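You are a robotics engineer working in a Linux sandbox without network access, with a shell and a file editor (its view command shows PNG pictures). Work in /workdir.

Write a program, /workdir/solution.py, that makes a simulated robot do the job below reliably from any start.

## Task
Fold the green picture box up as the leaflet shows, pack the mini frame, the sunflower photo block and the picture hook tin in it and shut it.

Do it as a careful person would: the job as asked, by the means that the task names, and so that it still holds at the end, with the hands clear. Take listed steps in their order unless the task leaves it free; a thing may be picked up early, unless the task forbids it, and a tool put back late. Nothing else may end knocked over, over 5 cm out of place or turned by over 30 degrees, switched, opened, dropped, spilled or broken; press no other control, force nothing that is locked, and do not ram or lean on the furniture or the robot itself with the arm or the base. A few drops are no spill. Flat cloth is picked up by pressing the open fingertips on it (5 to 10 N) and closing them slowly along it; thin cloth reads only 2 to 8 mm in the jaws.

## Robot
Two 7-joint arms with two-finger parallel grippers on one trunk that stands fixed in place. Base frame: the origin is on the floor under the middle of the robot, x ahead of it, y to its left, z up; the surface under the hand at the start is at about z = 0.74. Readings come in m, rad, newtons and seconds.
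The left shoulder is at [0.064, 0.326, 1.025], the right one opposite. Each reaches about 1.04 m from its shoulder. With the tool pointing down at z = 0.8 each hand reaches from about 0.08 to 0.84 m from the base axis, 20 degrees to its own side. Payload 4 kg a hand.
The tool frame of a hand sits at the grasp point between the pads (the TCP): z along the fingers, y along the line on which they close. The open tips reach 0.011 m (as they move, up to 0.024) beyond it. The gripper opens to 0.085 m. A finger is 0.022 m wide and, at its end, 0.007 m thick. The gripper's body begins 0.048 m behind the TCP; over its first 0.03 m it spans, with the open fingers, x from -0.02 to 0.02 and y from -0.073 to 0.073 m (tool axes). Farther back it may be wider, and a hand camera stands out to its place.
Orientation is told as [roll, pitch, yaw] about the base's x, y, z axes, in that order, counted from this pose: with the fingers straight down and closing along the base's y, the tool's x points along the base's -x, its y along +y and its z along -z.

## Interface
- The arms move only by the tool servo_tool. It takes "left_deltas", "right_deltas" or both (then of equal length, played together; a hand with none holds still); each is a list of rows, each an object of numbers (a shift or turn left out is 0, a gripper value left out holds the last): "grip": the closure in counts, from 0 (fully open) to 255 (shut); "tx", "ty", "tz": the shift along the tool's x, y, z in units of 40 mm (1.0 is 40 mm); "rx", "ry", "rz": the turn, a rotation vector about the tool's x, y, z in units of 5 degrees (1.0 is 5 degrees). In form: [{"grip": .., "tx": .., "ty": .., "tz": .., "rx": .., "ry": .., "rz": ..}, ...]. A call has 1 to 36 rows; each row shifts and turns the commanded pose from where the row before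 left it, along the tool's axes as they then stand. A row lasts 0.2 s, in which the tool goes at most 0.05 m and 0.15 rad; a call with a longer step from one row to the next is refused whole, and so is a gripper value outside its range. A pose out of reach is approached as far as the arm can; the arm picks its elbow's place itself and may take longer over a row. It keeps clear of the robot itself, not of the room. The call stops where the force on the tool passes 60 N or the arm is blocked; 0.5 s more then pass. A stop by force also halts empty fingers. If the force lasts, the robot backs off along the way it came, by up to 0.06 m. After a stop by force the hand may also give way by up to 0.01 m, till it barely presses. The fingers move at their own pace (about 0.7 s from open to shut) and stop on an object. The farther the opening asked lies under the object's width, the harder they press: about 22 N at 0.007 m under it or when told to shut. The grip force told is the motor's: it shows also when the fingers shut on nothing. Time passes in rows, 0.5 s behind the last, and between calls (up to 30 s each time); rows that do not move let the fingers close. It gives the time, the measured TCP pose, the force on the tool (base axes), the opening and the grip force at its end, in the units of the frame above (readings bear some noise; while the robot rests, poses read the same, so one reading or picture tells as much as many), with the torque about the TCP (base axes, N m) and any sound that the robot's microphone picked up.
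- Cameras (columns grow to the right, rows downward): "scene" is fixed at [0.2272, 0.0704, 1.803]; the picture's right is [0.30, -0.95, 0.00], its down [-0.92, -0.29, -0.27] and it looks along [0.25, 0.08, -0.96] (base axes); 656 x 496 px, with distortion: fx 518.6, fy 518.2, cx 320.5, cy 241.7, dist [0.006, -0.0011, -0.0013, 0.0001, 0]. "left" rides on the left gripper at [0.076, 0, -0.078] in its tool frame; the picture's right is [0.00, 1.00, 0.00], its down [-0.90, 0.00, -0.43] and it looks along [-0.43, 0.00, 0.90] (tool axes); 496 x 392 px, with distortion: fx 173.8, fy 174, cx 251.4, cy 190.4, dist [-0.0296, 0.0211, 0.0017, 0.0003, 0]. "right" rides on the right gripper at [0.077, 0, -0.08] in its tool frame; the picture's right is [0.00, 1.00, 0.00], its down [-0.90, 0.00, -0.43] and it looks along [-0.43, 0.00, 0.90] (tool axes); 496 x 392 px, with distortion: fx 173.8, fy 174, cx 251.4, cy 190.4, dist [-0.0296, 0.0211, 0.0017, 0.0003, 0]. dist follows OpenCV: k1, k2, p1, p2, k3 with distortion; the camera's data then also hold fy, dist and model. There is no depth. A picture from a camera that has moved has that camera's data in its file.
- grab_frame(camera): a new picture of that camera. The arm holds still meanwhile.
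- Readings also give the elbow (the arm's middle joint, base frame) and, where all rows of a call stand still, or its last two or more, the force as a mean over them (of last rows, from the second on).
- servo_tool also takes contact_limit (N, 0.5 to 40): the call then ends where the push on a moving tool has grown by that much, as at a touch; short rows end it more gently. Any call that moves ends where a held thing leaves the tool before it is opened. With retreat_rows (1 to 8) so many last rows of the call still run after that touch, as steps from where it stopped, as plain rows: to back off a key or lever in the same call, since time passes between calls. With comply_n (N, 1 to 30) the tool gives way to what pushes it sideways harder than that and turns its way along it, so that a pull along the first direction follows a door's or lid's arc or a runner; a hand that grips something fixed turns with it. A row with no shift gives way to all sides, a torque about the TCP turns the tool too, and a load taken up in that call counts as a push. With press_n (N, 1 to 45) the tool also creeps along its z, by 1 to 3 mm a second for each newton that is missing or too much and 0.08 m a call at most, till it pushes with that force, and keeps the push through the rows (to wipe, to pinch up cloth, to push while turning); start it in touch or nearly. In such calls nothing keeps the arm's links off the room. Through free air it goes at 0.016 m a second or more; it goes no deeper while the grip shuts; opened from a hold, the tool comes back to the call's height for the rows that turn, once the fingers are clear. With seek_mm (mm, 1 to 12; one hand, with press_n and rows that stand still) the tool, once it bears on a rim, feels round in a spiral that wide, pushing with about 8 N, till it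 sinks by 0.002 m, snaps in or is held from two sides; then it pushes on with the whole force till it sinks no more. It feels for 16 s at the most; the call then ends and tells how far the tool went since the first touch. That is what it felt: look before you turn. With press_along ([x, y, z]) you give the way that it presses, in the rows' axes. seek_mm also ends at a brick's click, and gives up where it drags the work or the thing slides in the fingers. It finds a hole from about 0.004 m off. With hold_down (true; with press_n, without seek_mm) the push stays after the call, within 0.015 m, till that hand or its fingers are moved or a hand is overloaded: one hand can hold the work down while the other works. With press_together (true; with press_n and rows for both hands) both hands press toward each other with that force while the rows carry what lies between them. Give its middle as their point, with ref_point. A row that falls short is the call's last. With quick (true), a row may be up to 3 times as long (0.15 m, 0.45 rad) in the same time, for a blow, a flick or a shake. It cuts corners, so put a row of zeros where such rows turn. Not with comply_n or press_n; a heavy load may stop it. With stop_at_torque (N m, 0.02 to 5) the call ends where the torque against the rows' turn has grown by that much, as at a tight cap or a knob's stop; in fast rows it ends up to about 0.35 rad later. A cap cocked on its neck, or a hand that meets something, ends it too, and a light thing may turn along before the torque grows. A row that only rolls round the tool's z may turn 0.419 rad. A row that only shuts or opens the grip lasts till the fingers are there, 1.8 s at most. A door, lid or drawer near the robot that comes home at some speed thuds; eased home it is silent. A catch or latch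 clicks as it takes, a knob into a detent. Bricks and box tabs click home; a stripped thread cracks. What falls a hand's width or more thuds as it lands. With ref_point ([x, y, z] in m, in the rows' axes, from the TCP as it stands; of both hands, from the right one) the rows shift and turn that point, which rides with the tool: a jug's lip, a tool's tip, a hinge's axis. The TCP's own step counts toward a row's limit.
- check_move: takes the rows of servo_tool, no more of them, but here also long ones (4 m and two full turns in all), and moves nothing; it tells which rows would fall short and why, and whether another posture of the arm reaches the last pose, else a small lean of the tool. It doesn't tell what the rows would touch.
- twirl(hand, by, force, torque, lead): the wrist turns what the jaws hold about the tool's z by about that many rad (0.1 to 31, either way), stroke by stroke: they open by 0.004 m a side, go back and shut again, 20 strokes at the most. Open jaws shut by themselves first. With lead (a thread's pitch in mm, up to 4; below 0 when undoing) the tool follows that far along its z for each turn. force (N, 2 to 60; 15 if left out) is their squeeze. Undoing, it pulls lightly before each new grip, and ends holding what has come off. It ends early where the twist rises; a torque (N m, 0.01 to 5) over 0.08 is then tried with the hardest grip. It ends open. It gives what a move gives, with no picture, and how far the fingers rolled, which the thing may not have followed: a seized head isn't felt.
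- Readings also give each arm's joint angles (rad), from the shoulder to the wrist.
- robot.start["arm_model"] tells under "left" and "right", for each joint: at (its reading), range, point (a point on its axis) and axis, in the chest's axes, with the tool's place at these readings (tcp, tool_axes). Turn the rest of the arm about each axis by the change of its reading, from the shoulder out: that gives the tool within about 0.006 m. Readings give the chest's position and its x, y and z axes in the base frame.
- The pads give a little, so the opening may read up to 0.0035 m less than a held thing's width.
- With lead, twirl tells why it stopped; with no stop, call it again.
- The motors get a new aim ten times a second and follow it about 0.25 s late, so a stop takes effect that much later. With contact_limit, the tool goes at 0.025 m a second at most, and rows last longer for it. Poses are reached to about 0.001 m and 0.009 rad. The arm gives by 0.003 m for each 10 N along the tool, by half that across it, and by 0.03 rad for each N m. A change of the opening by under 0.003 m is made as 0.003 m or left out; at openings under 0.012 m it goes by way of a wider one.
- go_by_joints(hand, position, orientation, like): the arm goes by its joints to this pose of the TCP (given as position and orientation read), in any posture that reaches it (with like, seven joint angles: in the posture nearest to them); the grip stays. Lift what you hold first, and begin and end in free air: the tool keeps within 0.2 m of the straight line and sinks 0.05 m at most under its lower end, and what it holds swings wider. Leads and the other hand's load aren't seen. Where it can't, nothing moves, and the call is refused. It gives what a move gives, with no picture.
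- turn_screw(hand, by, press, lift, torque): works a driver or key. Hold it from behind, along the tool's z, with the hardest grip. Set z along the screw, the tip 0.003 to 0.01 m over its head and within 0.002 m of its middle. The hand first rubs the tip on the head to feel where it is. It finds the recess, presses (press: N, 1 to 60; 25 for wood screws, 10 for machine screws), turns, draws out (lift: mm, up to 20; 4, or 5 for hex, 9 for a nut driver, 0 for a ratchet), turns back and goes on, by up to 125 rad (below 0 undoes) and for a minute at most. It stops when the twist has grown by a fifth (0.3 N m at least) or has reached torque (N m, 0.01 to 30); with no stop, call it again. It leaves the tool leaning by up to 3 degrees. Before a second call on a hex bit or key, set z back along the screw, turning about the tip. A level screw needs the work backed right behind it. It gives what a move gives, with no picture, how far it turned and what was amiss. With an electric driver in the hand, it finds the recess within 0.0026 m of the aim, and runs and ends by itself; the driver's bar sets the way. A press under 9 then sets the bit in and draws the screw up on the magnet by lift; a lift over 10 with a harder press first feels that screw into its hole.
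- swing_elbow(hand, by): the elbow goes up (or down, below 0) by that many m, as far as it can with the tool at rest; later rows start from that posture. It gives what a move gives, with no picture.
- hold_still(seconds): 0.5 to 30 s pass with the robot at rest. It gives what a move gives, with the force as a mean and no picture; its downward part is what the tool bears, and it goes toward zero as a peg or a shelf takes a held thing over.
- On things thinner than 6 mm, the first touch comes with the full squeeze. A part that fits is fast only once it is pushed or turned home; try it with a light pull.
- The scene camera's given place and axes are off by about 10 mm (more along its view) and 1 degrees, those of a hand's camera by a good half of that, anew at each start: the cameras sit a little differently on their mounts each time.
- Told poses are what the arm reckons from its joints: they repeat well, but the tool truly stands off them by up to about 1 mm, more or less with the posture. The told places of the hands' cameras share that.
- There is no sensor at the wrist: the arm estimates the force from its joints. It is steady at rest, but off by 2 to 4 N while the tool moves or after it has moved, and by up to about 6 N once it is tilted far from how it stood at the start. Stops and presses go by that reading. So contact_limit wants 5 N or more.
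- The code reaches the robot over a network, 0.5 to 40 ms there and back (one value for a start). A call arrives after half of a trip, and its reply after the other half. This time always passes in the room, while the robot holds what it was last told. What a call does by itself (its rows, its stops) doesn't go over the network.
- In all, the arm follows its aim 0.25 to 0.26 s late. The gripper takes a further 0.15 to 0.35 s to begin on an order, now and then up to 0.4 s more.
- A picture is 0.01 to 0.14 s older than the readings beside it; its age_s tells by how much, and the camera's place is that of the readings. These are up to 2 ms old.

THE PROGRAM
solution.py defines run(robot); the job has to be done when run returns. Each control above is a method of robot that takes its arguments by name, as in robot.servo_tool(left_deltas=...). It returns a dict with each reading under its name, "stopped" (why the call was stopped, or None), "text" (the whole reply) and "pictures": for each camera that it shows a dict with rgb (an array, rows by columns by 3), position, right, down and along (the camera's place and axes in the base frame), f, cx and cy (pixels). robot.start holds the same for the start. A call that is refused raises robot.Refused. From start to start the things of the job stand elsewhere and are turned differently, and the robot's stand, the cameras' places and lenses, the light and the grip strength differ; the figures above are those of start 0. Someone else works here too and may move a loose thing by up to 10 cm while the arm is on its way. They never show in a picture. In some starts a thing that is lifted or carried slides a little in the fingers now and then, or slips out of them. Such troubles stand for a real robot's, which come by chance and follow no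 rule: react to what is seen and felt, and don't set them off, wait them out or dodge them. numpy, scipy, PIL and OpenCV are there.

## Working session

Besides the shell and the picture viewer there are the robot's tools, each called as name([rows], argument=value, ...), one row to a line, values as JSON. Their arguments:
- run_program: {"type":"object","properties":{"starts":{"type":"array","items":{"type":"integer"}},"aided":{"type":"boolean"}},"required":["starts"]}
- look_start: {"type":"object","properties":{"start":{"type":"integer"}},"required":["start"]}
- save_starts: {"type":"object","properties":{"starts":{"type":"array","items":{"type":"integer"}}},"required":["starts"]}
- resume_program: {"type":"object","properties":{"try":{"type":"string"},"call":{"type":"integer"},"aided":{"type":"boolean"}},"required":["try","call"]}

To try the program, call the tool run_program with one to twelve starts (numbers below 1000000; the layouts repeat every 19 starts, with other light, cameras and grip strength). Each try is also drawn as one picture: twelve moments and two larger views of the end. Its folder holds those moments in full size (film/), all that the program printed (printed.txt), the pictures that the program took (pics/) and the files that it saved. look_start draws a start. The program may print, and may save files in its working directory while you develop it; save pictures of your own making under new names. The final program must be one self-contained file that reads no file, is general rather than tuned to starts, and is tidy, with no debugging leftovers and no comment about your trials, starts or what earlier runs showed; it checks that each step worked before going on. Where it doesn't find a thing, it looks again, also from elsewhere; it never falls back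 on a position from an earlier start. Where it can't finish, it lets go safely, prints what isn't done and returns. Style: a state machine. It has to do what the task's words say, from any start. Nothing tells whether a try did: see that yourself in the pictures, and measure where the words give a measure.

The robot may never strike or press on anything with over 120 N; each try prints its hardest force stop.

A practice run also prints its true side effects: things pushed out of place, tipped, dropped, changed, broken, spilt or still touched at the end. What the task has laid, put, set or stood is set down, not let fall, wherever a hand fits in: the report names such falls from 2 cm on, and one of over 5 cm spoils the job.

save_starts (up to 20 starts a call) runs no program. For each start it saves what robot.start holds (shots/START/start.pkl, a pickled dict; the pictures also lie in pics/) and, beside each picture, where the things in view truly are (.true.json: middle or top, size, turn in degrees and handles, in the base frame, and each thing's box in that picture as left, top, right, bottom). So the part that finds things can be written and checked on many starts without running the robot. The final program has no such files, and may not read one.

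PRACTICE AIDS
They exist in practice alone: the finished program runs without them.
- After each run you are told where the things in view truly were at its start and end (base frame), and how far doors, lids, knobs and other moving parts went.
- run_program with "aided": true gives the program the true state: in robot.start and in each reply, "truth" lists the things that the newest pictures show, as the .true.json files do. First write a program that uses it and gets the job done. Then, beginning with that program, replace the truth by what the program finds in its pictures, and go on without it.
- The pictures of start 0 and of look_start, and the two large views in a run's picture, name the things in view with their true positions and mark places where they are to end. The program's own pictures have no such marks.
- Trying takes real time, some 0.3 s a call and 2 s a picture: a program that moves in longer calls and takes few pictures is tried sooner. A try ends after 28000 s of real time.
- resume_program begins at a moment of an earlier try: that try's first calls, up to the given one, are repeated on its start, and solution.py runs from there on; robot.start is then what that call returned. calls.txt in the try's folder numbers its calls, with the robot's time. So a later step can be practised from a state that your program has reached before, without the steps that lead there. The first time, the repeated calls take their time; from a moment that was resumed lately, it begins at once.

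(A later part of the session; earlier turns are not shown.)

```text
truly, at the end (base frame, m): green picture box middle [0.53, 0.175, 0.741], turned 9.0 degrees; green picture box wall top middle [0.546, 0.078, 0.795], turned to 89.0 degrees (shut 90.0, open 0.0); green picture box lid middle [0.529, 0.181, 0.793], turned to 91.5 degrees (shut 90.0, open 0.0); green picture box front wall middle [0.546, 0.075, 0.768], turned to 89.5 degrees (shut 90.0, open 0.0); green picture box inner wall middle [0.545, 0.082, 0.769], turned to 90.3 degrees (shut 90.0, open 0.0); green picture box lid flap middle [0.545, 0.085, 0.769], turned to 88.6 degrees (shut 90.0, open 0.0); green picture box back wall middle [0.514, 0.276, 0.768], turned to 89.4 degrees (shut 90.0, open 0.0); green picture box right front ear middle [0.612, 0.089, 0.768], turned to 89.6 degrees (shut 90.0, open 0.0); green picture box right lid wing middle [0.62, 0.192, 0.772], turned to 92.0 degrees (shut 90.0, open 0.0); green picture box left lid wing middle [0.44, 0.163, 0.772], turned to 94.0 degrees (shut 90.0, open 0.0); green picture box right side middle [0.626, 0.191, 0.768], turned to 89.4 degrees (shut 90.0, open 0.0); green picture box left side middle [0.435, 0.16, 0.768], turned to 89.3 degrees (shut 90.0, open 0.0); green picture box leaflet middle [0.857, 0.22, 0.873], turned -99.0 degrees; mantel clock middle [0.7, -0.345, 0.809], turned -90.0 degrees; winding key middle [0.75, -0.345, 0.818], turned to 0.0 degrees (shut 0.0, open 360.0)
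truly, parts that move: green picture box left side turns from 90 (shut) to 0 (open) degrees: 0 at the start, 0 to 145.9 on the way, 89.3 at the end; green picture box front wall turns from 90 (shut) to 0 (open) degrees: -0 at the start, -0 to 93.8 on the way, 89.5 at the end; green picture box left front ear turns from 90 (shut) to 0 (open) degrees: -0 at the start, -26.8 to 146.8 on the way, 89.6 at the end; green picture box back wall turns from 90 (shut) to 0 (open) degrees: -0 at the start, -0.2 to 90.5 on the way, 89.4 at the end; green picture box left back ear turns from 90 (shut) to 0 (open) degrees: 0 at the start, -26.7 to 154.5 on the way, 89.6 at the end; green picture box wall top turns from 90 (shut) to 0 (open) degrees: -0 at the start, -0 to 93.4 on the way, 89 at the end; green picture box right side turns from 90 (shut) to 0 (open) degrees: 0 at the start, 0 to 143.5 on the way, 89.4 at the end; green picture box inner wall turns from 90 (shut) to 0 (open) degrees: 0 at the start, 0 to 114.7 on the way, 90.3 at the end
mini 0.028 1 -> [ 0.026 -0.187  0.008] 77.0 180
Could not lay them in the box: the mini frame is not in the jaws
  holds [270, -6, 0] 0.0
  laid [-0.038  0.036  0.011] 180
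sunf 0.031 1 -> [ 0.02  -0.029  0.011] -177.0 180
Could not lay them in the box: the sunflower photo block is not in the jaws
  holds [90, -18, 0] 0.1
  laid [0.04  0.041 0.011] 180
pict 0.018 1 -> [-0.001 -0.168  0.008] -52.0 180
Could not lay them in the box: the picture hook tin is not in the jaws
  holds [15, 0, 0] 0.0
  laid [-0.001 -0.033  0.011] 180
The box is folded, packed and shut.
[]
final Ns=89 Fs=89 NF=90 FF=90 NB=90 FB=90 fw=90 wt=89 iw=90 bw=89 lid=92 Nw=94 Fw=92 fl=89

start 50: the program ran to its end; ended at 1019 s after 354 calls; force stops 0; side effects: none; picture: runs/069_start50/film.png
truly, at the start (base frame, m): green picture box middle [0.598, 0.225, 0.741], turned 26.0 degrees; mini frame middle [0.654, -0.106, 0.748], turned 11.0 degrees; green picture box inside top [0.598, 0.226, 0.743], turned 26.0 degrees; sunflower photo block middle [0.495, -0.104, 0.748], turned -10.0 degrees; picture hook tin middle [0.459, -0.01, 0.748], turned 38.0 degrees; green picture box left side middle [0.487, 0.171, 0.741], turned to 0.0 degrees (shut 90.0, open 0.0); green picture box left back ear middle [0.432, 0.286, 0.741], turned to 0.0 degrees (shut 90.0, open 0.0); green picture box back wall middle [0.543, 0.34, 0.741], turned to -0.0 degrees (shut 90.0, open 0.0); green picture box left front ear middle [0.543, 0.056, 0.741], turned to -0.0 degrees (shut 90.0, open 0.0); green picture box front wall middle [0.654, 0.109, 0.741], turned to -0.0 degrees (shut 90.0, open 0.0); green picture box wall top middle [0.667, 0.082, 0.741], turned to -0.0 degrees (shut 90.0, open 0.0); mantel clock middle [0.75, -0.345, 0.809], turned -90.0 degrees; green picture box right side middle [0.71, 0.278, 0.741], turned to 0.0 degrees (shut 90.0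, open 0.0); green picture box left lid wing middle [0.386, 0.405, 0.741], turned to 0.0 degrees (shut 90.0, open 0.0); green picture box inner wall middle [0.68, 0.056, 0.741], turned to -0.0 degrees (shut 90.0, open 0.0); green picture box right back ear middle [0.654, 0.393, 0.741], turned to 0.0 degrees (shut 90.0, open 0.0)
truly, at the end (base frame, m): green picture box middle [0.53, 0.205, 0.741], turned 2.0 degrees; mini frame middle [0.488, 0.141, 0.774], turned 2.0 degrees; green picture box inside top [0.53, 0.207, 0.743], turned 2.0 degrees; sunflower photo block middle [0.495, -0.104, 0.748], turned -10.0 degrees; picture hook tin middle [0.459, -0.01, 0.748], turned 38.0 degrees; green picture box lid flap middle [0.522, 0.402, 0.969], turned to 55.4 degrees (shut 90.0, open 0.0); green picture box left lid wing middle [0.431, 0.361, 0.871], turned to 90.5 degrees (shut 90.0, open 0.0); green picture box wall top middle [0.534, 0.106, 0.794], turned to 93.0 degrees (shut 90.0, open 0.0); green picture box left front ear middle [0.466, 0.104, 0.768], turned to 89.6 degrees (shut 90.0, open 0.0); green picture box inner wall middle [0.533, 0.11, 0.768], turned to 86.2 degrees (shut 90.0, open 0.0); green picture box front wall middle [0.534, 0.103, 0.768], turned to 89.5 degrees (shut 90.0, open 0.0); green picture box left side middle [0.433, 0.201, 0.768], turned to 89.6 degrees (shut 90.0, open 0.0); green picture box lid middle [0.522, 0.383, 0.861], turned to 39.2 degrees (shut 90.0, open 0.0); green picture box left back ear middle [0.458, 0.301, 0.768], turned to 89.3 degrees (shut 90.0, open 0.0); green picture box right side middle [0.626, 0.209, 0.768], turned to 89.5 degrees (shut 90.0, open 0.0); green picture box right lid wing middle [0.614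, 0.368, 0.871], turned to 92.6 degrees (shut 90.0, open 0.0)
truly, parts that move: green picture box left side turns from 90 (shut) to 0 (open) degrees: 0 at the start, 0 to 146.3 on the way, 89.6 at the end; green picture box left back ear turns from 90 (shut) to 0 (open) degrees: 0 at the start, -27.9 to 154.2 on the way, 89.3 at the end; green picture box back wall turns from 90 (shut) to 0 (open) degrees: -0 at the start, -0.2 to 80.9 on the way, 31.6 at the end; green picture box left front ear turns from 90 (shut) to 0 (open) degrees: -0 at the start, -27.9 to 145.2 on the way, 89.6 at the end; green picture box front wall turns from 90 (shut) to 0 (open) degrees: -0 at the start, -0 to 93.7 on the way, 89.5 at the end; green picture box wall top turns from 90 (shut) to 0 (open) degrees: -0 at the start, -0 to 98.2 on the way, 93 at the end; green picture box right side turns from 90 (shut) to 0 (open) degrees: 0 at the start, 0 to 143.5 on the way, 89.5 at the end; green picture box left lid wing turns from 90 (shut) to 0 (open) degrees: 0 at the start, -0.2 to 153.6 on the way, 90.5 at the end
mini 0.018 1 -> [-0.044 -0.063  0.034] 2.0 44
Could not lay them in the box: the mini frame is not in the jaws
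Could not pick them up: the right hand does not reach
Could not pick them up: the right hand does not reach
Could not pick them up: the right hand does not reach
Could not pick them up: the right hand does not reach
Could not pick them up: the right hand does not reach
Not done: find the things to pack; pick them up; lay them in the box; make room for shutting the box; shut the lid.
Not packed: mini frame, sunflower photo block, picture hook tin.
[([-0.044, -0.063, 0.034], 44), ([-0.047, -0.308, 0.008], 0), ([-0.079, -0.213, 0.008], 0)]
final Ns=90 Fs=90 NF=90 FF=90 NB=89 FB=91 fw=90 wt=93 iw=86 bw=32 lid=39 Nw=90 Fw=93 fl=55

start 45: the program ran to its end; ended at 1456 s after 492 calls; force stops 0; side effects: none; picture: runs/069_start45/film.png
truly, at the start (base frame, m): green picture box middle [0.503, 0.269, 0.741], turned 13.0 degrees; mini frame middle [0.482, -0.156, 0.748], turned 107.0 degrees; green picture box inside top [0.503, 0.271, 0.743], turned 13.0 degrees; sunflower photo block middle [0.694, -0.084, 0.748], turned 87.0 degrees; picture hook tin middle [0.554, -0.049, 0.748], turned 126.0 degrees; green picture box left side middle [0.383, 0.241, 0.741], turned to 0.0 degrees (shut 90.0, open 0.0); green picture box front wall middle [0.532, 0.144, 0.741], turned to -0.0 degrees (shut 90.0, open 0.0); green picture box back wall middle [0.474, 0.394, 0.741], turned to -0.0 degrees (shut 90.0, open 0.0); green picture box right side middle [0.623, 0.297, 0.741], turned to 0.0 degrees (shut 90.0, open 0.0); green picture box left front ear middle [0.412, 0.117, 0.741], turned to -0.0 degrees (shut 90.0, open 0.0); green picture box wall top middle [0.539, 0.115, 0.741], turned to -0.0 degrees (shut 90.0, open 0.0); green picture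 box left back ear middle [0.354, 0.365, 0.741], turned to 0.0 degrees (shut 90.0, open 0.0); green picture box inner wall middle [0.546, 0.087, 0.741], turned to -0.0 degrees (shut 90.0, open 0.0); green picture box right front ear middle [0.652, 0.173, 0.741], turned to -0.0 degrees (shut 90.0, open 0.0); green picture box right back ear middle [0.594, 0.421, 0.741], turned to 0.0 degrees (shut 90.0, open 0.0); second hand middle [0.666, -0.345, 0.831], turned to -0.0 degrees (shut 0.0, open 360.0)
truly, at the end (base frame, m): green picture box middle [0.505, 0.222, 0.741], turned -5.0 degrees; mini frame middle [0.47, 0.264, 0.751], turned 175.0 degrees; green picture box inside top [0.505, 0.224, 0.743], turned -5.0 degrees; sunflower photo block middle [0.516, 0.076, 0.776], turned 132.0 degrees; picture hook tin middle [0.502, 0.189, 0.751], turned -83.0 degrees; green picture box wall top middle [0.495, 0.124, 0.794], turned to 92.6 degrees (shut 90.0, open 0.0); green picture box lid flap middle [0.523, 0.421, 0.971], turned to 56.1 degrees (shut 90.0, open 0.0); green picture box inner wall middle [0.496, 0.128, 0.768], turned to 86.6 degrees (shut 90.0, open 0.0); green picture box front wall middle [0.495, 0.121, 0.768], turned to 89.5 degrees (shut 90.0, open 0.0); green picture box left lid wing middle [0.428, 0.391, 0.873], turned to 91.0 degrees (shut 90.0, open 0.0); green picture box right side middle [0.601, 0.213, 0.768], turned to 89.5 degrees (shut 90.0, open 0.0); green picture box left side middle [0.408, 0.232, 0.768], turned to 89.5 degrees (shut 90.0, open 0.0); green picture box right lid wing middle [0.612, 0.373, 0.873], turned to 89.1 degrees (shut 90.0, open 0.0); green picture box right back ear middle [0.581, 0.314, 0.768], turned to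 89.9 degrees (shut 90.0, open 0.0); green picture box lid middle [0.521, 0.4, 0.862], turned to 35.3 degrees (shut 90.0, open 0.0); green picture box left back ear middle [0.447, 0.325, 0.768], turned to 92.4 degrees (shut 90.0, open 0.0)
truly, parts that move: green picture box left side turns from 90 (shut) to 0 (open) degrees: 0 at the start, 0 to 146.8 on the way, 89.5 at the end; green picture box front wall turns from 90 (shut) to 0 (open) degrees: -0 at the start, -0 to 93 on the way, 89.5 at the end; green picture box back wall turns from 90 (shut) to 0 (open) degrees: -0 at the start, -0.3 to 83.3 on the way, 34.5 at the end; green picture box right side turns from 90 (shut) to 0 (open) degrees: 0 at the start, 0 to 143.3 on the way, 89.5 at the end; green picture box left front ear turns from 90 (shut) to 0 (open) degrees: -0 at the start, -27.9 to 145.8 on the way, 89.6 at the end; green picture box wall top turns from 90 (shut) to 0 (open) degrees: -0 at the start, -0 to 95.3 on the way, 92.6 at the end; green picture box left back ear turns from 90 (shut) to 0 (open) degrees: 0 at the start, -27.9 to 156.2 on the way, 92.4 at the end; green picture box inner wall turns from 90 (shut) to 0 (open) degrees: -0 at the start, -0 to 109.6 on the way, 86.6 at the end
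mini -0.01 0 -> [-0.025 -0.149  0.008] 175.0 0
Could not lay them in the box: the mini frame is not in the jaws
  holds [270, -6, 0] 0.0
  laid [-0.044  0.038  0.011] 0
sunf -0.016 0 -> [ 0.023 -0.146  0.036] 132.0 90
Could not lay them in the box: the sunflower photo block is not in the jaws
Could not find the things to pack: the sunflower photo block is not to be seen
Could not pick them up: the sunflower photo block is no longer there
pict 0.031 1 -> [-0.002 -0.047  0.011] -101.0 180
Could not lay them in the box: the picture hook tin is not in the jaws
Could not find the things to pack: the sunflower photo block is not to be seen
Could not find the things to pack: the sunflower photo block is not to be seen
  holds [75, 0, 0] 0.0
  laid [-0.001 -0.034  0.011] 180
Could not find the things to pack: the sunflower photo block is not to be seen
Could not find the things to pack: the sunflower photo block is not to be seen
Could not find the things to pack: the sunflower photo block is not to be seen
Could not find the things to pack: the sunflower photo block is not to be seen
Could not find the things to pack: the sunflower photo block is not to be seen
Could not find the things to pack: the sunflower photo block is not to be seen
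Not done: find the things to pack; pick them up; lay them in the box; make room for shutting the box; shut the lid.
Not packed: sunflower photo block.
[([0.023, -0.144, 0.036], 90)]
final Ns=90 Fs=90 NF=90 FF=90 NB=92 FB=90 fw=90 wt=93 iw=87 bw=34 lid=35 Nw=91 Fw=89 fl=56

start 46: the program ran to its end; ended at 272 s after 134 calls; force stops 0; side effects: none; picture: runs/069_start46/film.png
truly, at the start (base frame, m): green picture box middle [0.521, 0.24, 0.741], turned 22.0 degrees; mini frame middle [0.439, -0.12, 0.748], turned -73.0 degrees; green picture box inside top [0.52, 0.242, 0.743], turned 22.0 degrees; sunflower photo block middle [0.411, -0.007, 0.748], turned -160.0 degrees; picture hook tin middle [0.679, -0.094, 0.748], turned 25.0 degrees; green picture box inner wall middle [0.59, 0.066, 0.741], turned to -0.0 degrees (shut 90.0, open 0.0); green picture box left front ear middle [0.454, 0.076, 0.741], turned to -0.0 degrees (shut 90.0, open 0.0); green picture box wall top middle [0.579, 0.093, 0.741], turned to -0.0 degrees (shut 90.0, open 0.0); green picture box back wall middle [0.474, 0.36, 0.741], turned to -0.0 degrees (shut 90.0, open 0.0); green picture box left back ear middle [0.36, 0.314, 0.741], turned to 0.0 degrees (shut 90.0, open 0.0); green picture box front wall middle [0.568, 0.121, 0.741], turned to -0.0 degrees (shut 90.0, open 0.0); green picture box left side middle [0.407, 0.195, 0.741], turned to 0.0 degrees (shut 90.0, open 0.0); green picture box right back ear middle [0.589, 0.404, 0.741], turned to 0.0 degrees (shut 90.0, open 0.0); green picture box right side middle [0.636, 0.286, 0.741], turned to 0.0 degrees (shut 90.0, open 0.0); green picture box lid middle [0.429, 0.474, 0.741], turned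 to 0.0 degrees (shut 90.0, open 0.0); mantel clock middle [0.7, -0.345, 0.809], turned -90.0 degrees
truly, at the end (base frame, m): green picture box middle [0.521, 0.24, 0.741], turned 22.0 degrees; mini frame middle [0.439, -0.12, 0.748], turned -73.0 degrees; green picture box inside top [0.52, 0.241, 0.743], turned 22.0 degrees; sunflower photo block middle [0.411, -0.007, 0.748], turned -160.0 degrees; picture hook tin middle [0.679, -0.094, 0.748], turned 25.0 degrees; green picture box right side middle [0.635, 0.285, 0.742], turned to 0.1 degrees (shut 90.0, open 0.0); green picture box front wall middle [0.568, 0.12, 0.742], turned to 0.0 degrees (shut 90.0, open 0.0); green picture box right front ear middle [0.682, 0.166, 0.742], turned to 0.0 degrees (shut 90.0, open 0.0); green picture box wall top middle [0.579, 0.093, 0.742], turned to -0.0 degrees (shut 90.0, open 0.0); green picture box back wall middle [0.474, 0.359, 0.742], turned to 0.0 degrees (shut 90.0, open 0.0); green picture box inner wall middle [0.59, 0.065, 0.742], turned to -0.0 degrees (shut 90.0, open 0.0); green picture box right back ear middle [0.588, 0.404, 0.742], turned to 0.1 degrees (shut 90.0, open 0.0); green picture box left side middle [0.406, 0.194, 0.742], turned to 0.0 degrees (shut 90.0, open 0.0); green picture box left back ear middle [0.359, 0.313, 0.742], turned to 0.0 degrees (shut 90.0, open 0.0); green picture box left front ear middle [0.453, 0.076, 0.742], turned to -0.0 degrees (shut 90.0, open 0.0); green picture box leaflet middle [0.829, 0.243, 0.873], turned -88.0 degrees
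truly, parts that move: green picture box inner wall turns from 90 (shut) to 0 (open) degrees: -0 at the start, -0 to -0 on the way, -0 at the end; green picture box left front ear turns from 90 (shut) to 0 (open) degrees: -0 at the start, -0 to -0 on the way, -0 at the end; green picture box wall top turns from 90 (shut) to 0 (open) degrees: -0 at the start, -0 to -0 on the way, -0 at the end; green picture box back wall turns from 90 (shut) to 0 (open) degrees: -0 at the start, -0 to -0 on the way, 0 at the end; green picture box left back ear turns from 90 (shut) to 0 (open) degrees: 0 at the start, 0 to 0 on the way, 0 at the end; green picture box front wall turns from 90 (shut) to 0 (open) degrees: -0 at the start, -0 to -0 on the way, 0 at the end; green picture box left side turns from 90 (shut) to 0 (open) degrees: 0 at the start, 0 to 0 on the way, 0 at the end; green picture box right back ear turns from 90 (shut) to 0 (open) degrees: 0 at the start, 0 to 0.1 on the way, 0.1 at the end
Could not fold the near side up: the near side stands at 0 degrees only
Could not fold the near side up: the near side stands at 0 degrees only
Could not fold the near side up: the near side stands at 0 degrees only
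Could not fold the near side up: the near side stands at 0 degrees only
Could not fold the near side up: the near side stands at 0 degrees only
Could not fold the near side up: the near side stands at 0 degrees only
Not done: fold the near side up; slide the box within reach of both hands; fold the far side up; fold the back ears in; fold the front ears in; fold the front wall up; roll the inner wall over and lock its tabs; make room for the lid; raise the back wall and fold the near wing in; fold the far wing in; fold the flap in; find the things to pack; pick them up; lay them in the box; make room for shutting the box; shut the lid.
Not packed: mini frame, sunflower photo block, picture hook tin.
[([-0.207, -0.305, 0.008], 0), ([-0.192, -0.189, 0.008], 0), ([0.025, -0.369, 0.008], 0)]
final Ns=0 Fs=0 NF=-0 FF=0 NB=0 FB=0 fw=0 wt=-0 iw=-0 bw=0 lid=-0 Nw=-0 Fw=0 fl=0

start 48: the program ran to its end; ended at 998 s after 407 calls; force stops 0; side effects: none; picture: runs/069_start48/film.png
truly, at the start (base frame, m): green picture box middle [0.545, 0.139, 0.741], turned 11.0 degrees; mini frame middle [0.379, -0.264, 0.748], turned 94.0 degrees; green picture box inside top [0.545, 0.14, 0.743], turned 11.0 degrees; sunflower photo block middle [0.523, -0.262, 0.748], turned 89.0 degrees; picture hook tin middle [0.624, -0.259, 0.748], turned 84.0 degrees; second hand middle [0.616, -0.445, 0.831], turned to -0.0 degrees (shut 0.0, open 360.0); hour hand middle [0.619, -0.44, 0.822], turned to -0.0 degrees (shut 0.0, open 360.0); minute hand middle [0.617, -0.454, 0.826], turned to 0.0 degrees (shut 0.0, open 360.0); mantel clock middle [0.65, -0.445, 0.809], turned -90.0 degrees; green picture box left side middle [0.424, 0.115, 0.741], turned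 to 0.0 degrees (shut 90.0, open 0.0); green picture box back wall middle [0.52, 0.265, 0.741], turned to -0.0 degrees (shut 90.0, open 0.0); green picture box right side middle [0.666, 0.162, 0.741], turned to 0.0 degrees (shut 90.0, open 0.0); green picture box front wall middle [0.57, 0.013, 0.741], turned to -0.0 degrees (shut 90.0, open 0.0); green picture box left back ear middle [0.4, 0.24, 0.741], turned to 0.0 degrees (shut 90.0, open 0.0); green picture box wall top middle [0.575, -0.016, 0.741], turned to -0.0 degrees (shut 90.0, open 0.0); green picture box left front ear middle [0.449, -0.01, 0.741], turned to -0.0 degrees (shut 90.0, open 0.0)
truly, at the end (base frame, m): green picture box middle [0.495, 0.088, 0.741], turned -10.0 degrees; green picture box wall top middle [0.479, -0.009, 0.794], turned to 92.3 degrees (shut 90.0, open 0.0); green picture box lid middle [0.497, 0.095, 0.792], turned to 93.3 degrees (shut 90.0, open 0.0); green picture box front wall middle [0.479, -0.012, 0.768], turned to 89.5 degrees (shut 90.0, open 0.0); green picture box inner wall middle [0.48, -0.005, 0.768], turned to 86.9 degrees (shut 90.0, open 0.0); green picture box back wall middle [0.512, 0.189, 0.768], turned to 88.5 degrees (shut 90.0, open 0.0); green picture box left back ear middle [0.445, 0.197, 0.768], turned to 89.5 degrees (shut 90.0, open 0.0); green picture box left lid wing middle [0.407, 0.107, 0.771], turned to 96.0 degrees (shut 90.0, open 0.0); green picture box right lid wing middle [0.585, 0.077, 0.771], turned to 95.3 degrees (shut 90.0, open 0.0); green picture box left side middle [0.4, 0.104, 0.768], turned to 89.5 degrees (shut 90.0, open 0.0); green picture box right side middle [0.591, 0.072, 0.768], turned to 89.5 degrees (shut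 90.0, open 0.0); green picture box leaflet middle [0.85, 0.147, 0.873], turned -85.0 degrees; hour hand middle [0.619, -0.44, 0.822], turned to -0.0 degrees (shut 0.0, open 360.0); second hand middle [0.616, -0.445, 0.831], turned to -0.0 degrees (shut 0.0, open 360.0); minute hand middle [0.617, -0.454, 0.826], turned to 0.0 degrees (shut 0.0, open 360.0); mantel clock middle [0.65, -0.445, 0.809], turned -90.0 degrees
truly, parts that move: second hand turns from 0 (shut) to 360 (open) degrees: -0 at the start, -0 to -0 on the way, -0 at the end; hour hand turns from 0 (shut) to 360 (open) degrees: -0 at the start, -0 to -0 on the way, -0 at the end; minute hand turns from 0 (shut) to 360 (open) degrees: 0 at the start, 0 to 0 on the way, 0 at the end; green picture box left side turns from 90 (shut) to 0 (open) degrees: 0 at the start, 0 to 144.3 on the way, 89.5 at the end; green picture box back wall turns from 90 (shut) to 0 (open) degrees: -0 at the start, -0.9 to 89 on the way, 88.5 at the end; green picture box right side turns from 90 (shut) to 0 (open) degrees: 0 at the start, 0 to 146.2 on the way, 89.5 at the end; green picture box front wall turns from 90 (shut) to 0 (open) degrees: -0 at the start, -0 to 93.4 on the way, 89.5 at the end; green picture box left back ear turns from 90 (shut) to 0 (open) degrees: 0 at the start, -22.4 to 157.6 on the way, 89.5 at the end
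mini 0.033 1 -> [-0.047 -0.385  0.008] 63.0 0
Could not lay them in the box: the mini frame is not in the jaws
  holds [270, 0, 0] 0.0
  laid [-0.039  0.035  0.011] 0
sunf 0.017 1 -> [ 0.032 -0.117  0.036] 170.0 72
Could not lay them in the box: the sunflower photo block is not in the jaws
  holds [90, -36, 0] 0.2
  laid [0.041 0.04  0.011] 0
pict 0.03 1 -> [ 0.012 -0.033  0.011] -99.0 180
Could not lay them in the box: the picture hook tin is not in the jaws
  holds [90, 0, 0] 0.0
  laid [-0.001 -0.031  0.011] 180
The box is folded, packed and shut.
[]
final Ns=90 Fs=90 NF=90 FF=90 NB=90 FB=90 fw=90 wt=92 iw=87 bw=88 lid=93 Nw=96 Fw=95 fl=87

start 41: the program ran to its end; ended at 1065 s after 380 calls; force stops 0; side effects: none; picture: runs/069_start41/film.png
truly, at the start (base frame, m): green picture box middle [0.533, 0.106, 0.741], turned 3.0 degrees; mini frame middle [0.491, -0.18, 0.748], turned -103.0 degrees; green picture box inside top [0.533, 0.108, 0.743], turned 3.0 degrees; sunflower photo block middle [0.765, -0.099, 0.748], turned -86.0 degrees; picture hook tin middle [0.789, -0.248, 0.748], turned -133.0 degrees; green picture box back wall middle [0.527, 0.234, 0.741], turned to -0.0 degrees (shut 90.0, open 0.0); green picture box left back ear middle [0.404, 0.227, 0.741], turned to 0.0 degrees (shut 90.0, open 0.0); green picture box left side middle [0.41, 0.1, 0.741], turned to 0.0 degrees (shut 90.0, open 0.0); green picture box lid middle [0.521, 0.357, 0.741], turned to 0.0 degrees (shut 90.0, open 0.0); green picture box right back ear middle [0.65, 0.239, 0.741], turned to 0.0 degrees (shut 90.0, open 0.0); green picture box left lid wing middle [0.408, 0.355, 0.741], turned to 0.0 degrees (shut 90.0, open 0.0);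 green picture box right side middle [0.656, 0.112, 0.741], turned to 0.0 degrees (shut 90.0, open 0.0); green picture box right lid wing middle [0.634, 0.366, 0.741], turned to 0.0 degrees (shut 90.0, open 0.0); green picture box front wall middle [0.54, -0.022, 0.741], turned to -0.0 degrees (shut 90.0, open 0.0); green picture box left front ear middle [0.417, -0.027, 0.741], turned to -0.0 degrees (shut 90.0, open 0.0); green picture box wall top middle [0.541, -0.052, 0.741], turned to -0.0 degrees (shut 90.0, open 0.0)
truly, at the end (base frame, m): green picture box middle [0.519, 0.1, 0.741], turned -3.0 degrees; mini frame middle [0.486, 0.139, 0.751], turned -3.0 degrees; green picture box inside top [0.519, 0.102, 0.743], turned -3.0 degrees; sunflower photo block middle [0.551, 0.0, 0.804], turned -5.0 degrees; picture hook tin middle [0.789, -0.248, 0.748], turned -133.0 degrees; green picture box wall top middle [0.514, 0.002, 0.794], turned to 92.5 degrees (shut 90.0, open 0.0); green picture box inner wall middle [0.514, 0.006, 0.768], turned to 86.7 degrees (shut 90.0, open 0.0); green picture box front wall middle [0.514, -0.002, 0.768], turned to 89.5 degrees (shut 90.0, open 0.0); green picture box lid flap middle [0.53, 0.297, 0.97], turned to 55.6 degrees (shut 90.0, open 0.0); green picture box right side middle [0.616, 0.095, 0.768], turned to 89.5 degrees (shut 90.0, open 0.0); green picture box left lid wing middle [0.437, 0.265, 0.872], turned to 92.2 degrees (shut 90.0, open 0.0); green picture box left side middle [0.423, 0.105, 0.768], turned to 89.5 degrees (shut 90.0, open 0.0); green picture box right back ear middle [0.592, 0.195, 0.768], turned to 89.4 degrees (shut 90.0, open 0.0); green picture box right lid wing middle [0.619, 0.254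, 0.872], turned to 93.8 degrees (shut 90.0, open 0.0); green picture box lid middle [0.529, 0.278, 0.861], turned to 37.9 degrees (shut 90.0, open 0.0); green picture box left back ear middle [0.457, 0.202, 0.768], turned to 90.2 degrees (shut 90.0, open 0.0)
truly, parts that move: green picture box back wall turns from 90 (shut) to 0 (open) degrees: -0 at the start, -0.4 to 82.1 on the way, 32.8 at the end; green picture box left back ear turns from 90 (shut) to 0 (open) degrees: 0 at the start, -25.4 to 153.8 on the way, 90.2 at the end; green picture box left side turns from 90 (shut) to 0 (open) degrees: 0 at the start, 0 to 145.4 on the way, 89.5 at the end; green picture box lid turns from 90 (shut) to 0 (open) degrees: 0 at the start, -0.2 to 83.7 on the way, 37.9 at the end; green picture box right back ear turns from 90 (shut) to 0 (open) degrees: 0 at the start, -18.6 to 153 on the way, 89.4 at the end; green picture box left lid wing turns from 90 (shut) to 0 (open) degrees: 0 at the start, -1 to 156.3 on the way, 92.2 at the end; green picture box right side turns from 90 (shut) to 0 (open) degrees: 0 at the start, 0 to 143 on the way, 89.5 at the end; green picture box right lid wing turns from 90 (shut) to 0 (open) degrees: 0 at the start, 0 to 159.2 on the way, 93.8 at the end
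mini 0.009 1 -> [-0.022 -0.149  0.008] -5.0 0
Could not lay them in the box: the mini frame is not in the jaws
  holds [90, 0, 0] 0.0
  laid [-0.039  0.037  0.011] 0
sunf 0.003 0 -> [ 0.037 -0.097  0.064] -5.0 2
Could not lay them in the box: the sunflower photo block is not in the jaws
Could not pick them up: the sunflower photo block is no longer there
Could not pick them up: the sunflower photo block is no longer there
Could not pick them up: the sunflower photo block is no longer there
Could not pick them up: the sunflower photo block is no longer there
Could not pick them up: the sunflower photo block is no longer there
Not done: find the things to pack; pick them up; lay them in the box; make room for shutting the box; shut the lid.
Not packed: sunflower photo block, picture hook tin.
[([0.037, -0.098, 0.064], 2), ([0.29, -0.331, 0.008], 0)]
final Ns=90 Fs=90 NF=90 FF=90 NB=90 FB=89 fw=90 wt=92 iw=87 bw=33 lid=38 Nw=92 Fw=94 fl=56
```

```bash
cd /workdir && sed -n 10,75p runs/069_start46/trace.txt | cut -c1-200; sed -n 90,330p src/50_hands.py
```

```text
20 LOC 0.5200,0.2403,21.6 err -0.8,0.6,-0.0
== NEAR_SIDE try 0 after call 20
21 58s hold:938  |r 41.7,-21.6,17.8 F-0,-1,-2 g85.2
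22 60s hold:939  |r 39.0,-21.4,6.8 F-4,-4,-21 g86.4
23 60s hold:939  |r 38.7,-21.4,6.7 F-4,-3,-21 g86.4
24 62s hold:939  |r 37.1,-21.2,6.1 F-6,-3,-33 g86.8
27 LOC 0.5202,0.2404,21.7 err -0.6,0.7,-0.0 Ns=20/0
28 70s fold_side:979  |l -116.6,81.3,12.0 F-1,1,-1 g85.2
29 75s fold_side:980  |l -18.4,81.9,22.1 F1,2,-1 g85.2
30 84s fold_side:984 
31 86s fold_side:985  |l -70.1,81.3,87.5 F-0,-0,1 g85.2
34 LOC 0.5200,0.2404,21.6 err -0.7,0.7,0.0 Ns=0/0
!! the near side stands at 0 degrees only
35 89s let_go:1447  |l -70.3,81.5,87.2 F-0,-0,1 g85.2
36 91s let_go:1448  |l -70.2,81.5,197.6 F-0,1,1 g85.2
37 93s release:945  |r 46.1,-21.3,15.9 F-0,-2,-1 g85.2
   >> stopped in row 7 (right hand): the held thing left the tool; the commanded pose is now the measured one  [0.44, 1.45, -1.028, 0.553, 0.559, 1.157, 1.175]
38 94s release:945  |r 51.2,-19.3,33.4 F-1,-1,-1 g85.2
39 96s release:945  |r 46.2,-20.0,123.1 F-2,-1,-1 g85.2
== NEAR_SIDE try 1 after call 39
40 98s hold:938  |r 39.9,-20.2,16.7 F-0,-1,-2 g85.2
41 100s hold:939  |r 37.3,-20.0,6.7 F-5,-4,-21 g86.4
42 100s hold:939  |r 37.2,-20.0,6.6 F-5,-2,-21 g86.4
43 101s hold:939  |r 35.5,-19.5,6.2 F-6,-1,-33 g86.8
46 LOC 0.5200,0.2404,21.6 err -0.8,0.8,0.1 Ns=20/0
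47 105s fold_side:979  |l -114.7,81.2,12.3 F0,2,0 g85.2
48 111s fold_side:980  |l -16.5,82.0,23.2 F-1,0,0 g85.2
49 119s fold_side:984 
50 122s fold_side:985  |l -69.3,81.3,87.6 F0,1,1 g85.2
53 LOC 0.5200,0.2403,21.5 err -0.8,0.7,-0.0 Ns=0/0
!! the near side stands at 0 degrees only
54 125s let_go:1447  |l -69.0,82.0,87.9 F1,0,2 g85.2
55 127s let_go:1448  |l -69.1,81.1,197.8 F-1,1,-0 g85.2
56 129s release:945  |r 44.2,-19.4,16.4 F-1,-2,-0 g85.2
   >> stopped in row 7 (right hand): the held thing left the tool; the commanded pose is now the measured one  [0.445, 1.447, -1.012, 0.548, 0.534, 1.162, 1.182]
57 130s release:945  |r 51.6,-18.7,34.2 F-1,-2,1 g85.2
58 132s release:945  |r 47.1,-20.8,123.2 F-1,-1,-1 g85.2
== NEAR_SIDE try 2 after call 58
59 134s hold:938  |r 38.7,-19.1,17.0 F-1,-2,-0 g85.2
60 136s hold:939  |r 36.1,-19.0,7.0 F-4,-3,-20 g86.4
61 137s hold:939  |r 36.1,-19.0,7.0 F-4,-3,-20 g86.4
62 138s hold:939  |r 34.5,-18.6,6.4 F-4,-3,-32 g86.8
65 LOC 0.5203,0.2404,21.7 err -0.5,0.6,0.1 Ns=20/0
66 142s fold_side:979  |l -115.1,80.8,11.7 F-1,0,-1 g85.2
67 147s fold_side:980  |l -17.2,81.5,22.9 F1,2,-0 g85.2
68 156s fold_side:984 
69 158s fold_side:985  |l -69.7,81.6,87.7 F-0,2,0 g85.2
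72 LOC 0.5201,0.2404,21.6 err -0.7,0.7,-0.1 Ns=0/0
!! the near side stands at 0 degrees only
73 161s let_go:1447  |l -69.8,81.5,87.5 F-0,2,0 g85.2
74 163s let_go:1448  |l -69.4,81.6,197.8 F0,1,1 g85.2
75 164s release:945  |r 43.4,-17.3,17.1 F1,-2,1 g85.2
   >> stopped in row 6 (right hand): the held thing left the tool; the commanded pose is now the measured one  [0.449, 1.445, -1.002, 0.546, 0.524, 1.162, 1.18]
76 166s release:945  |r 51.1,-17.2,35.3 F-1,-2,0 g85.2
77 168s release:945  |r 45.0,-18.0,125.3 F-1,-2,-1 g85.2
== NEAR_SIDE try 3 after call 77
78 170s hold:938  |r 39.4,-20.3,17.2 F-0,-1,-1 g85.2
79 172s hold:939  |r 36.8,-20.4,6.8 F-4,-3,-20 g86.4
80 172s hold:939  |r 36.7,-20.4,6.7 F-4,-1,-21 g86.4
81 174s hold:939  |r 35.1,-19.9,6.5 F-5,-2,-32 g86.8
84 LOC 0.5199,0.2401,21.6 err -0.9,0.5,0.0 Ns=20/0
85 177s fold_side:979  |l -115.7,80.0,11.3 F-1,2,-0 g85.2
86 183s fold_side:980  |l -18.0,80.9,22.4 F-1,0,1 g85.2
87 191s fold_side:984 
88 194s fold_side:985  |l -70.0,80.6,87.7 F-1,0,-0 g85.2
91 LOC 0.5200,0.2400,21.6 err -0.9,0.4,-0.1 Ns=0/0
    def fold_side(self, side):
        arms, crease = self.arms, self.side_crease(side, 0.08)
        arms.travel(LEFT, crease.at(WALL + 0.007, 0.01), 0.05)
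        arms.go(LEFT, crease.at(WALL + 0.004, 0.003),
                *(crease.on_arc(angle, WALL - 0.011 * ramp(angle, 40, 90), 7 * ramp(angle, 60, 30),
                                5 * ramp(angle, 12, 30), -0.009 * ramp(angle, 90, 40))
                  for angle in range(12, 151, 6)))
        arms.wait(self.SETTING_TIME)
        arms.go(LEFT, *(crease.on_arc(angle, 0.044) for angle in (130, 110, 90, 75)), crease.at(0.015, 0.085),
                step=0.015)

    def fold_ear(self, hand, side, limit):
        """Swings an ear in with the shut fingers: the left hand a back ear, the right a front one."""
        arms, end = self.arms, 1 if hand == LEFT else -1

        def at(angle, z=0.026):
            off = CARD / 2 + HALF_FINGER_WIDTH * (abs(cos(angle)) + abs(sin(angle)))
            x, y = SIDE_X - 0.042 * sin(angle) + off * cos(angle), EAR_Y + 0.042 * cos(angle) + off * sin(angle)
            return self.box.aim((side * x, end * y, z), rot_x(-end * 12) @ down(end * 90))

        arms.travel(hand, at(-38), 0.08)
        arms.go(hand, at(-18), *map(at, np.linspace(0, limit, 13)))
        arms.wait(self.SETTING_TIME)
        arms.go(hand, *map(at, (130, 110, 90, 70)), at(70, 0.085))

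    def front_crease(self):
        return Crease(self.box.child((0, -WALL_Y, 0), rot_z(-90)), RIGHT, 1, WALL + WALL_TOP + INNER_WALL + 0.001)

    def fold_front(self, push):
        arms, crease = self.arms, self.front_crease()
        arms.travel(RIGHT, crease.before_edge(0.012), 0.08)
        radius = self.catch_edge(crease, 7)
        arms.go(RIGHT, *(crease.at(radius, z, (-7, 0)) for z in (0, 0.002, 0.005, 0.01, 0.005)),
                crease.before_edge(0.005), step=0.005)
        radius = self.catch_edge(crease, push)
        arms.go(RIGHT, *(crease.on_arc(angle, radius - 0.003 * ramp(angle, 5, 25) - 0.004 * ramp(angle, 50, 80), push,
                                       2.5 * ramp(angle, 0, 25), pitch=3 + 17 * ramp(angle, 2, 20))
                         for angle in (0, 2, 5, *range(10, 91, 8))))
        arms.go(RIGHT, crease.on_arc(70, 0.106, pitch=20), crease.on_arc(42, 0.108, pitch=20),
                crease.at(0.1, 0.115, pitch=20))

    def roll_front(self):
        """Stands the front wall up with the shut fingers and rolls the inner wall over the ears."""
        arms = self.arms

        def at(y, z, lean=30, force=(0, 0)):
            spot = 0, -FINGER * ramp(z, 0.06, 0.09), 0
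            return self.box.aim((0, y - WALL_Y, z), rot_x(lean) @ down(0), 0, spot, (0, *force))

        def over(angle, ahead, force):
            return at(0.042 * sin(angle) + ahead, 0.057 + 0.042 * cos(angle), 30 - 25 * ramp(angle, 40, 130),
                      (force * cos(angle), -force * sin(angle)))

        arms.travel(RIGHT, at(-0.11, 0.115), 0.11)
        arms.go(RIGHT, at(-0.11, 0.115), at(-0.11, 0.055),
                *(at(-0.098 * cos(angle) - 0.002, 0.098 * sin(angle)) for angle in range(40, 91, 10)))
        arms.go(RIGHT, *(over(angle, 0.006 * ramp(angle, 60, 90) - 0.002, 5) for angle in (*range(10, 81, 10), 85, 90)))
        arms.wait(3)
        arms.go(RIGHT, over(70, 0, 0), over(60, -0.008, 0), step=0.005)
        arms.go(RIGHT, *(over(angle, 0.02 * ramp(angle, 100, 130) - 0.012, 2) for angle in range(70, 151, 5)),
                step=0.003)
        arms.wait(3)
        arms.go(RIGHT, at(0.04, 0.06, 15), at(0.02, 0.085, 25), at(-0.02, 0.095), at(-0.05, 0.1))

    def wall_grip(self, y, z, lean, gap):
        """The right hand astride the front wall; y and z place the outer pad's tip."""
        return self.box.aim((0.025, y - WALL_Y, z), rot_x(lean) @ down(0), gap, (0, gap / 2, 0))

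    def clamp_front(self):
        """Takes the front wall and the rolled inner wall between the jaws and closes them."""
        arms, at = self.arms, self.wall_grip
        arms.travel(RIGHT, at(-0.07, 0.09, 35, 0.045), 0.09)
        arms.go(RIGHT, at(-0.07, 0.04, 35, 0.045), at(-0.003, 0.042, 35, 0.045), step=0.012)
        arms.go(RIGHT, at(-0.003, 0.04, 17, 0.045), at(-0.003, 0.036, 0, 0.045), at(-0.003, 0.026, 0, 0.045),
                step=0.008)
        arms.grip(RIGHT, 0.033, at(-0.003, 0.022, 0, 0.033))
        arms.grip(RIGHT, 0.022, at(-0.003, 0.02, 0, 0.022))
        arms.grip(RIGHT, 0, at(-0.002, 0.02, 0, 0.01))
        for _ in range(3):
            if arms.gap(RIGHT) > 0.012:
                arms.go(RIGHT, *(at(-0.002, 0.02, lean, 0.01)._replace(gap=0) for lean in (9, 9, 9, 0, 0, 0)), turn=3)

    def press_tabs_home(self):
        """Presses on the clamped wall's top till the tabs click, and lets the wall go."""
        arms = self.arms

        def at(z, force=0):
            return self.box.aim((-0.058, -EAR_Y, z), rot_x(-20) @ rot_y(-18) @ down(-90), force=(0, 0, -force))

        arms.travel(LEFT, at(0.066), 0.09)
        idle, effort, since_click = arms.push(LEFT), 50, 0
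        for _ in range(6):
            arms.go(LEFT, at(0.057, effort), at(0.057, effort))
            effort = min(effort * 31 / max((idle - arms.push(LEFT))[2], 20), 80)
            arms.grip(RIGHT, 0.014)
            since_click += arms.clicked
            if since_click == 3:
                break
            arms.go(LEFT, at(0.057, effort / 3))
            arms.grip(RIGHT, 0)
        arms.wait(3)
        arms.go(LEFT, at(0.057), at(0.09), self.press_aim(LEFT, -0.03, 0.04, 0.11))
        arms.grip(RIGHT, 0.03)

    def drag(self, hand, place):
        """Slides the box to the place: the left hand by the near side, the right by the front wall."""
        arms = self.arms
        point, axes = ((-SIDE_X - 0.003, 0.06, 0.025), down(-90)) if hand == LEFT else ((0, -EAR_Y, 0.025), down(0))
        arms.travel(hand, self.box.aim(point, axes)._replace(gap=0.04), 0.08)
        arms.grip(hand, 0)
        if arms.gap(hand) < 0.0012:
            raise StepFailed("the jaws missed the box's wall")
        arms.go(hand, place.aim(point, axes), step=0.008, turn=2.5)
        self.box = place
        arms.grip(hand, 0.03)
        self.stand_by(hand)

    def lid_frame(self, back, slope):
        """On the lid's crease, with y along the lid and z out of its inner face."""
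        return self.box.child((0, WALL_Y + WALL * cos(back), CARD / 2 + WALL * sin(back)), rot_x(slope))

    def wing_grip(self, side, angle, back=48, slope=90, gap=0, spot=(0, 0, 0)):
        """The left hand astride a wing of the raised lid."""
        tilt = np.interp(angle, (30, 125), (15 if side < 0 else 0, 50))
        wing = self.lid_frame(back, slope).child((side * WING_X, 0.148, 0), rot_x(-90) @ rot_z(-side * angle))
        return wing.aim((side * 0.031, 0, 0), rot_y(side * tilt) @ down(0), gap, spot)

    def behind_wing(self, side, back, slope, depth, push=0, pitch=3):
        """The left hand's outer pad on the back of a flat wing, that deep under its top edge."""
        point = self.lid_frame(back, slope).to_base((side * (WING_X + 0.029), WING_END - depth, -CARD / 2))
        return self.box.aim(self.box.to_local(point), rot_x(-pitch) @ down(0), OPEN, (0, -OPEN / 2, 0),
                            (0, -push * cos(slope + 12), -push * sin(slope - 12)))

    def take_wing(self, side, back, slope, push):
        """Stands the lid up by the end of a flat wing, and pinches the wing."""
        arms, short = self.arms, 0

        def back_at(angle):
            return back + min(0.36 * (angle - slope), 9)

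        def at(angle):
            depth = short + np.interp(angle, (0, 25, 45, 90), (0, 0.0015, 0.006, 0.016))
            return self.behind_wing(side, back_at(angle), angle, depth, push * ramp(angle, 60, 40),
                                    np.interp(angle, (10, 40, 60, 90), (3, 14, 14, 0)) * ramp(slope, 55, 40))

        if slope < 5:
            crease = Crease(self.box.child((side * (WING_X + 0.029), WALL_Y + WALL, 0), rot_z(90)), LEFT, -1, WING_END)
            arms.travel(LEFT, crease.before_edge(0.012), 0.08)
            back, slope, short = 0, 0, WING_END - self.catch_edge(crease, push - 1)
        else:
            short, first = 0.004, at(slope)
            behind = first.position + self.box.axes @ (0, 0.03, -0.008)
            arms.travel(LEFT, first._replace(position=behind, force=np.zeros(3)), 0.08 + 0.23 * sin(slope))
        for angles in ((0, 0.5, 1.5, 4, 8, 13, 19, 25), (31, 38, 45, 52), (60, 68, 76, 83, 90)):
            arms.go(LEFT, *(at(angle) for angle in angles if angle >= slope))
        arms.go(LEFT, *(self.wing_grip(side, 0, back_at(90), gap=gap, spot=(0, -0.46 * gap, 0))
                        for gap in (0.06, 0.06, 0.04, 0.04, 0.02, 0.02, 0, 0, 0, 0)))
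        if not 0.0012 < arms.gap(LEFT) < 0.006:
            raise StepFailed("the jaws missed the wing")

    def raise_back_wall(self, side):
        """Folds the back wall up by the pinched wing. The lid leans in, or its crease would flatten."""
        poses = [self.wing_grip(side, 0, back, max(90, back + 28)) for back in (20, 35, 48, 62, 70, 78, 84, 90)]
        self.arms.go(LEFT, *poses, step=0.008)
        self.arms.wait(3)
        self.arms.go(LEFT, *poses[:1:-1], step=0.012)

    def bend_wing(self, side):
        arms = self.arms
        arms.go(LEFT, *(self.wing_grip(side, angle) for angle in range(0, 131, 10)))
        arms.wait(3)
        arms.go(LEFT, *(self.wing_grip(side, angle) for angle in (115, 100, 85, 75)))
        arms.grip(LEFT, 0.02)
        arms.go(LEFT, self.wing_grip(side, 75, gap=0.02, spot=(0, 0, 0.04)))

    def over_lid(self, azimuth=0):
        return self.box.aim((0, 0.2, 0.31), rot_y(-10) @ down(azimuth), OPEN)

    def squeeze_wing(self, side, last_gap):
        """Takes the lid and its bent wing between the jaws, and squeezes the wing far over."""
        arms = self.arms

        def at(inset, swing, gap, slope=90, tilt=15):
            upright = rot_x(-np.interp(slope, (55, 80), (80, 90)))
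            hinge = self.lid_frame(0.53 * slope, slope).child((side * WING_X, 0.158, -CARD / 2), upright)
            return hinge.aim((-side * inset, 0, 0), rot_y(side * tilt) @ down(side * swing), gap,
                             (-side * HALF_FINGER_WIDTH, -gap / 2, 0))

        def beside(x, y, z, lean):
            return self.box.aim((side * x, y, z), rot_y(-side * lean) @ down(0), 0.06)

        arms.travel(LEFT, beside(0.15, 0.07, 0.19, 10), 0.19)
        arms.raise_elbow(LEFT)
        arms.go(LEFT, beside(0.15, 0.22, 0.15, 10), at(-0.02, 50, 0.06, 55, -5), at(0.012, 50, 0.06, 55, 5),
                *(at(0.012, 50, 0.06, slope, 8) for slope in range(62, 91, 7)))
        arms.go(LEFT, *[at(0.012, 50, 0.05)] * 3, at(0.012, 40, 0.042), at(0.012, 30, 0.037))
        arms.go(LEFT, at(0.012, 0, 0.032))
        arms.grip(LEFT, 0.025, at(0.024, 0, 0.025))
        arms.grip(LEFT, last_gap, at(0.032, 0, last_gap))
        arms.wait(self.SETTING_TIME)
        arms.go(LEFT, *[at(0.024, 0, 0.035)] * 3, *[at(0.012, 0, 0.07)] * 3, at(0.012, 0, 0.07, 75, 10),
                at(0.012, 0, 0.07, 62, 8), at(-0.03, 0, 0.07, 62, -5), beside(0.13, 0.22, 0.29, 12 + 10 * side),
                self.over_lid())

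    def bend_flap(self, rest_back, rest_slope):
        arms = self.arms

        def at(angle, gap=0.0, lift=0, back=rest_back, slope=rest_slope):
            flap = self.lid_frame(back, slope).child((0, LID, 0), rot_x(angle - 90))
            return flap.aim((0, 0, 0.02 + lift), down(0), gap)

        arms.travel(LEFT, at(22, OPEN, 0.06), 0.29)
        arms.go(LEFT, at(22, OPEN, -0.003), *[at(22, 0.04)] * 2, *[at(22)] * 4)
        if arms.gap(LEFT) > 0.0012:
            arms.go(LEFT, *(at(angle, back=30, slope=56) for angle in range(35, 101, 5)))
            arms.wait(4)
            arms.go(LEFT, at(80), at(70), *[at(58, 0.02)] * 3, at(58, 0.02, 0.045))

    def back_push(self, y, z, lean, gap=OPEN):
        """The left hand behind the box: y and z place its lower tip, the upper one meets the lid."""
        return self.box.aim((0, WALL_Y + y, z), rot_x(-lean) @ down(0), gap, (0, -gap / 2, 0))

    def front_stop(self, y, z, lean=36):
        """The right hand's open fingertips before the front wall."""
        return self.box.aim((0, y - WALL_Y, z), rot_x(lean) @ down(-90), OPEN, (-HALF_FINGER_WIDTH, 0, 0))

    def shut_lid(self):
        """The left hand stands the back wall up and rolls the lid down; the right tucks the flap in."""
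        arms, push, stop = self.arms, self.back_push, self.front_stop

        def roll(*leans):
            arms.go(LEFT, *(push(0, 0.035 - (65 - lean) / 15000, lean) for lean in leans), turn=2)

        arms.travel(RIGHT, stop(-0.02, 0.03), 0.09)
        arms.go(RIGHT, stop(-0.0025, 0.03))
        arms.travel(LEFT, push(0.25, 0.27, 0, 0.02), 0.3)
        under_lid = (0.26, 0.12, 5), (0.215, 0.06, 17), (0.15, 0.03, 31), (0.08, 0.02, 48)
        arms.go(LEFT, *(push(*pose, 0.02) for pose in under_lid), step=0.025)
        arms.raise_elbow(LEFT)
        arms.grip(LEFT, OPEN, push(0.075, 0.015, 48))
        arms.go(LEFT, push(0.03, 0.02, 60), push(0.015, 0.03, 68), push(0.006, 0.036, 68), push(0, 0.036, 66),
```

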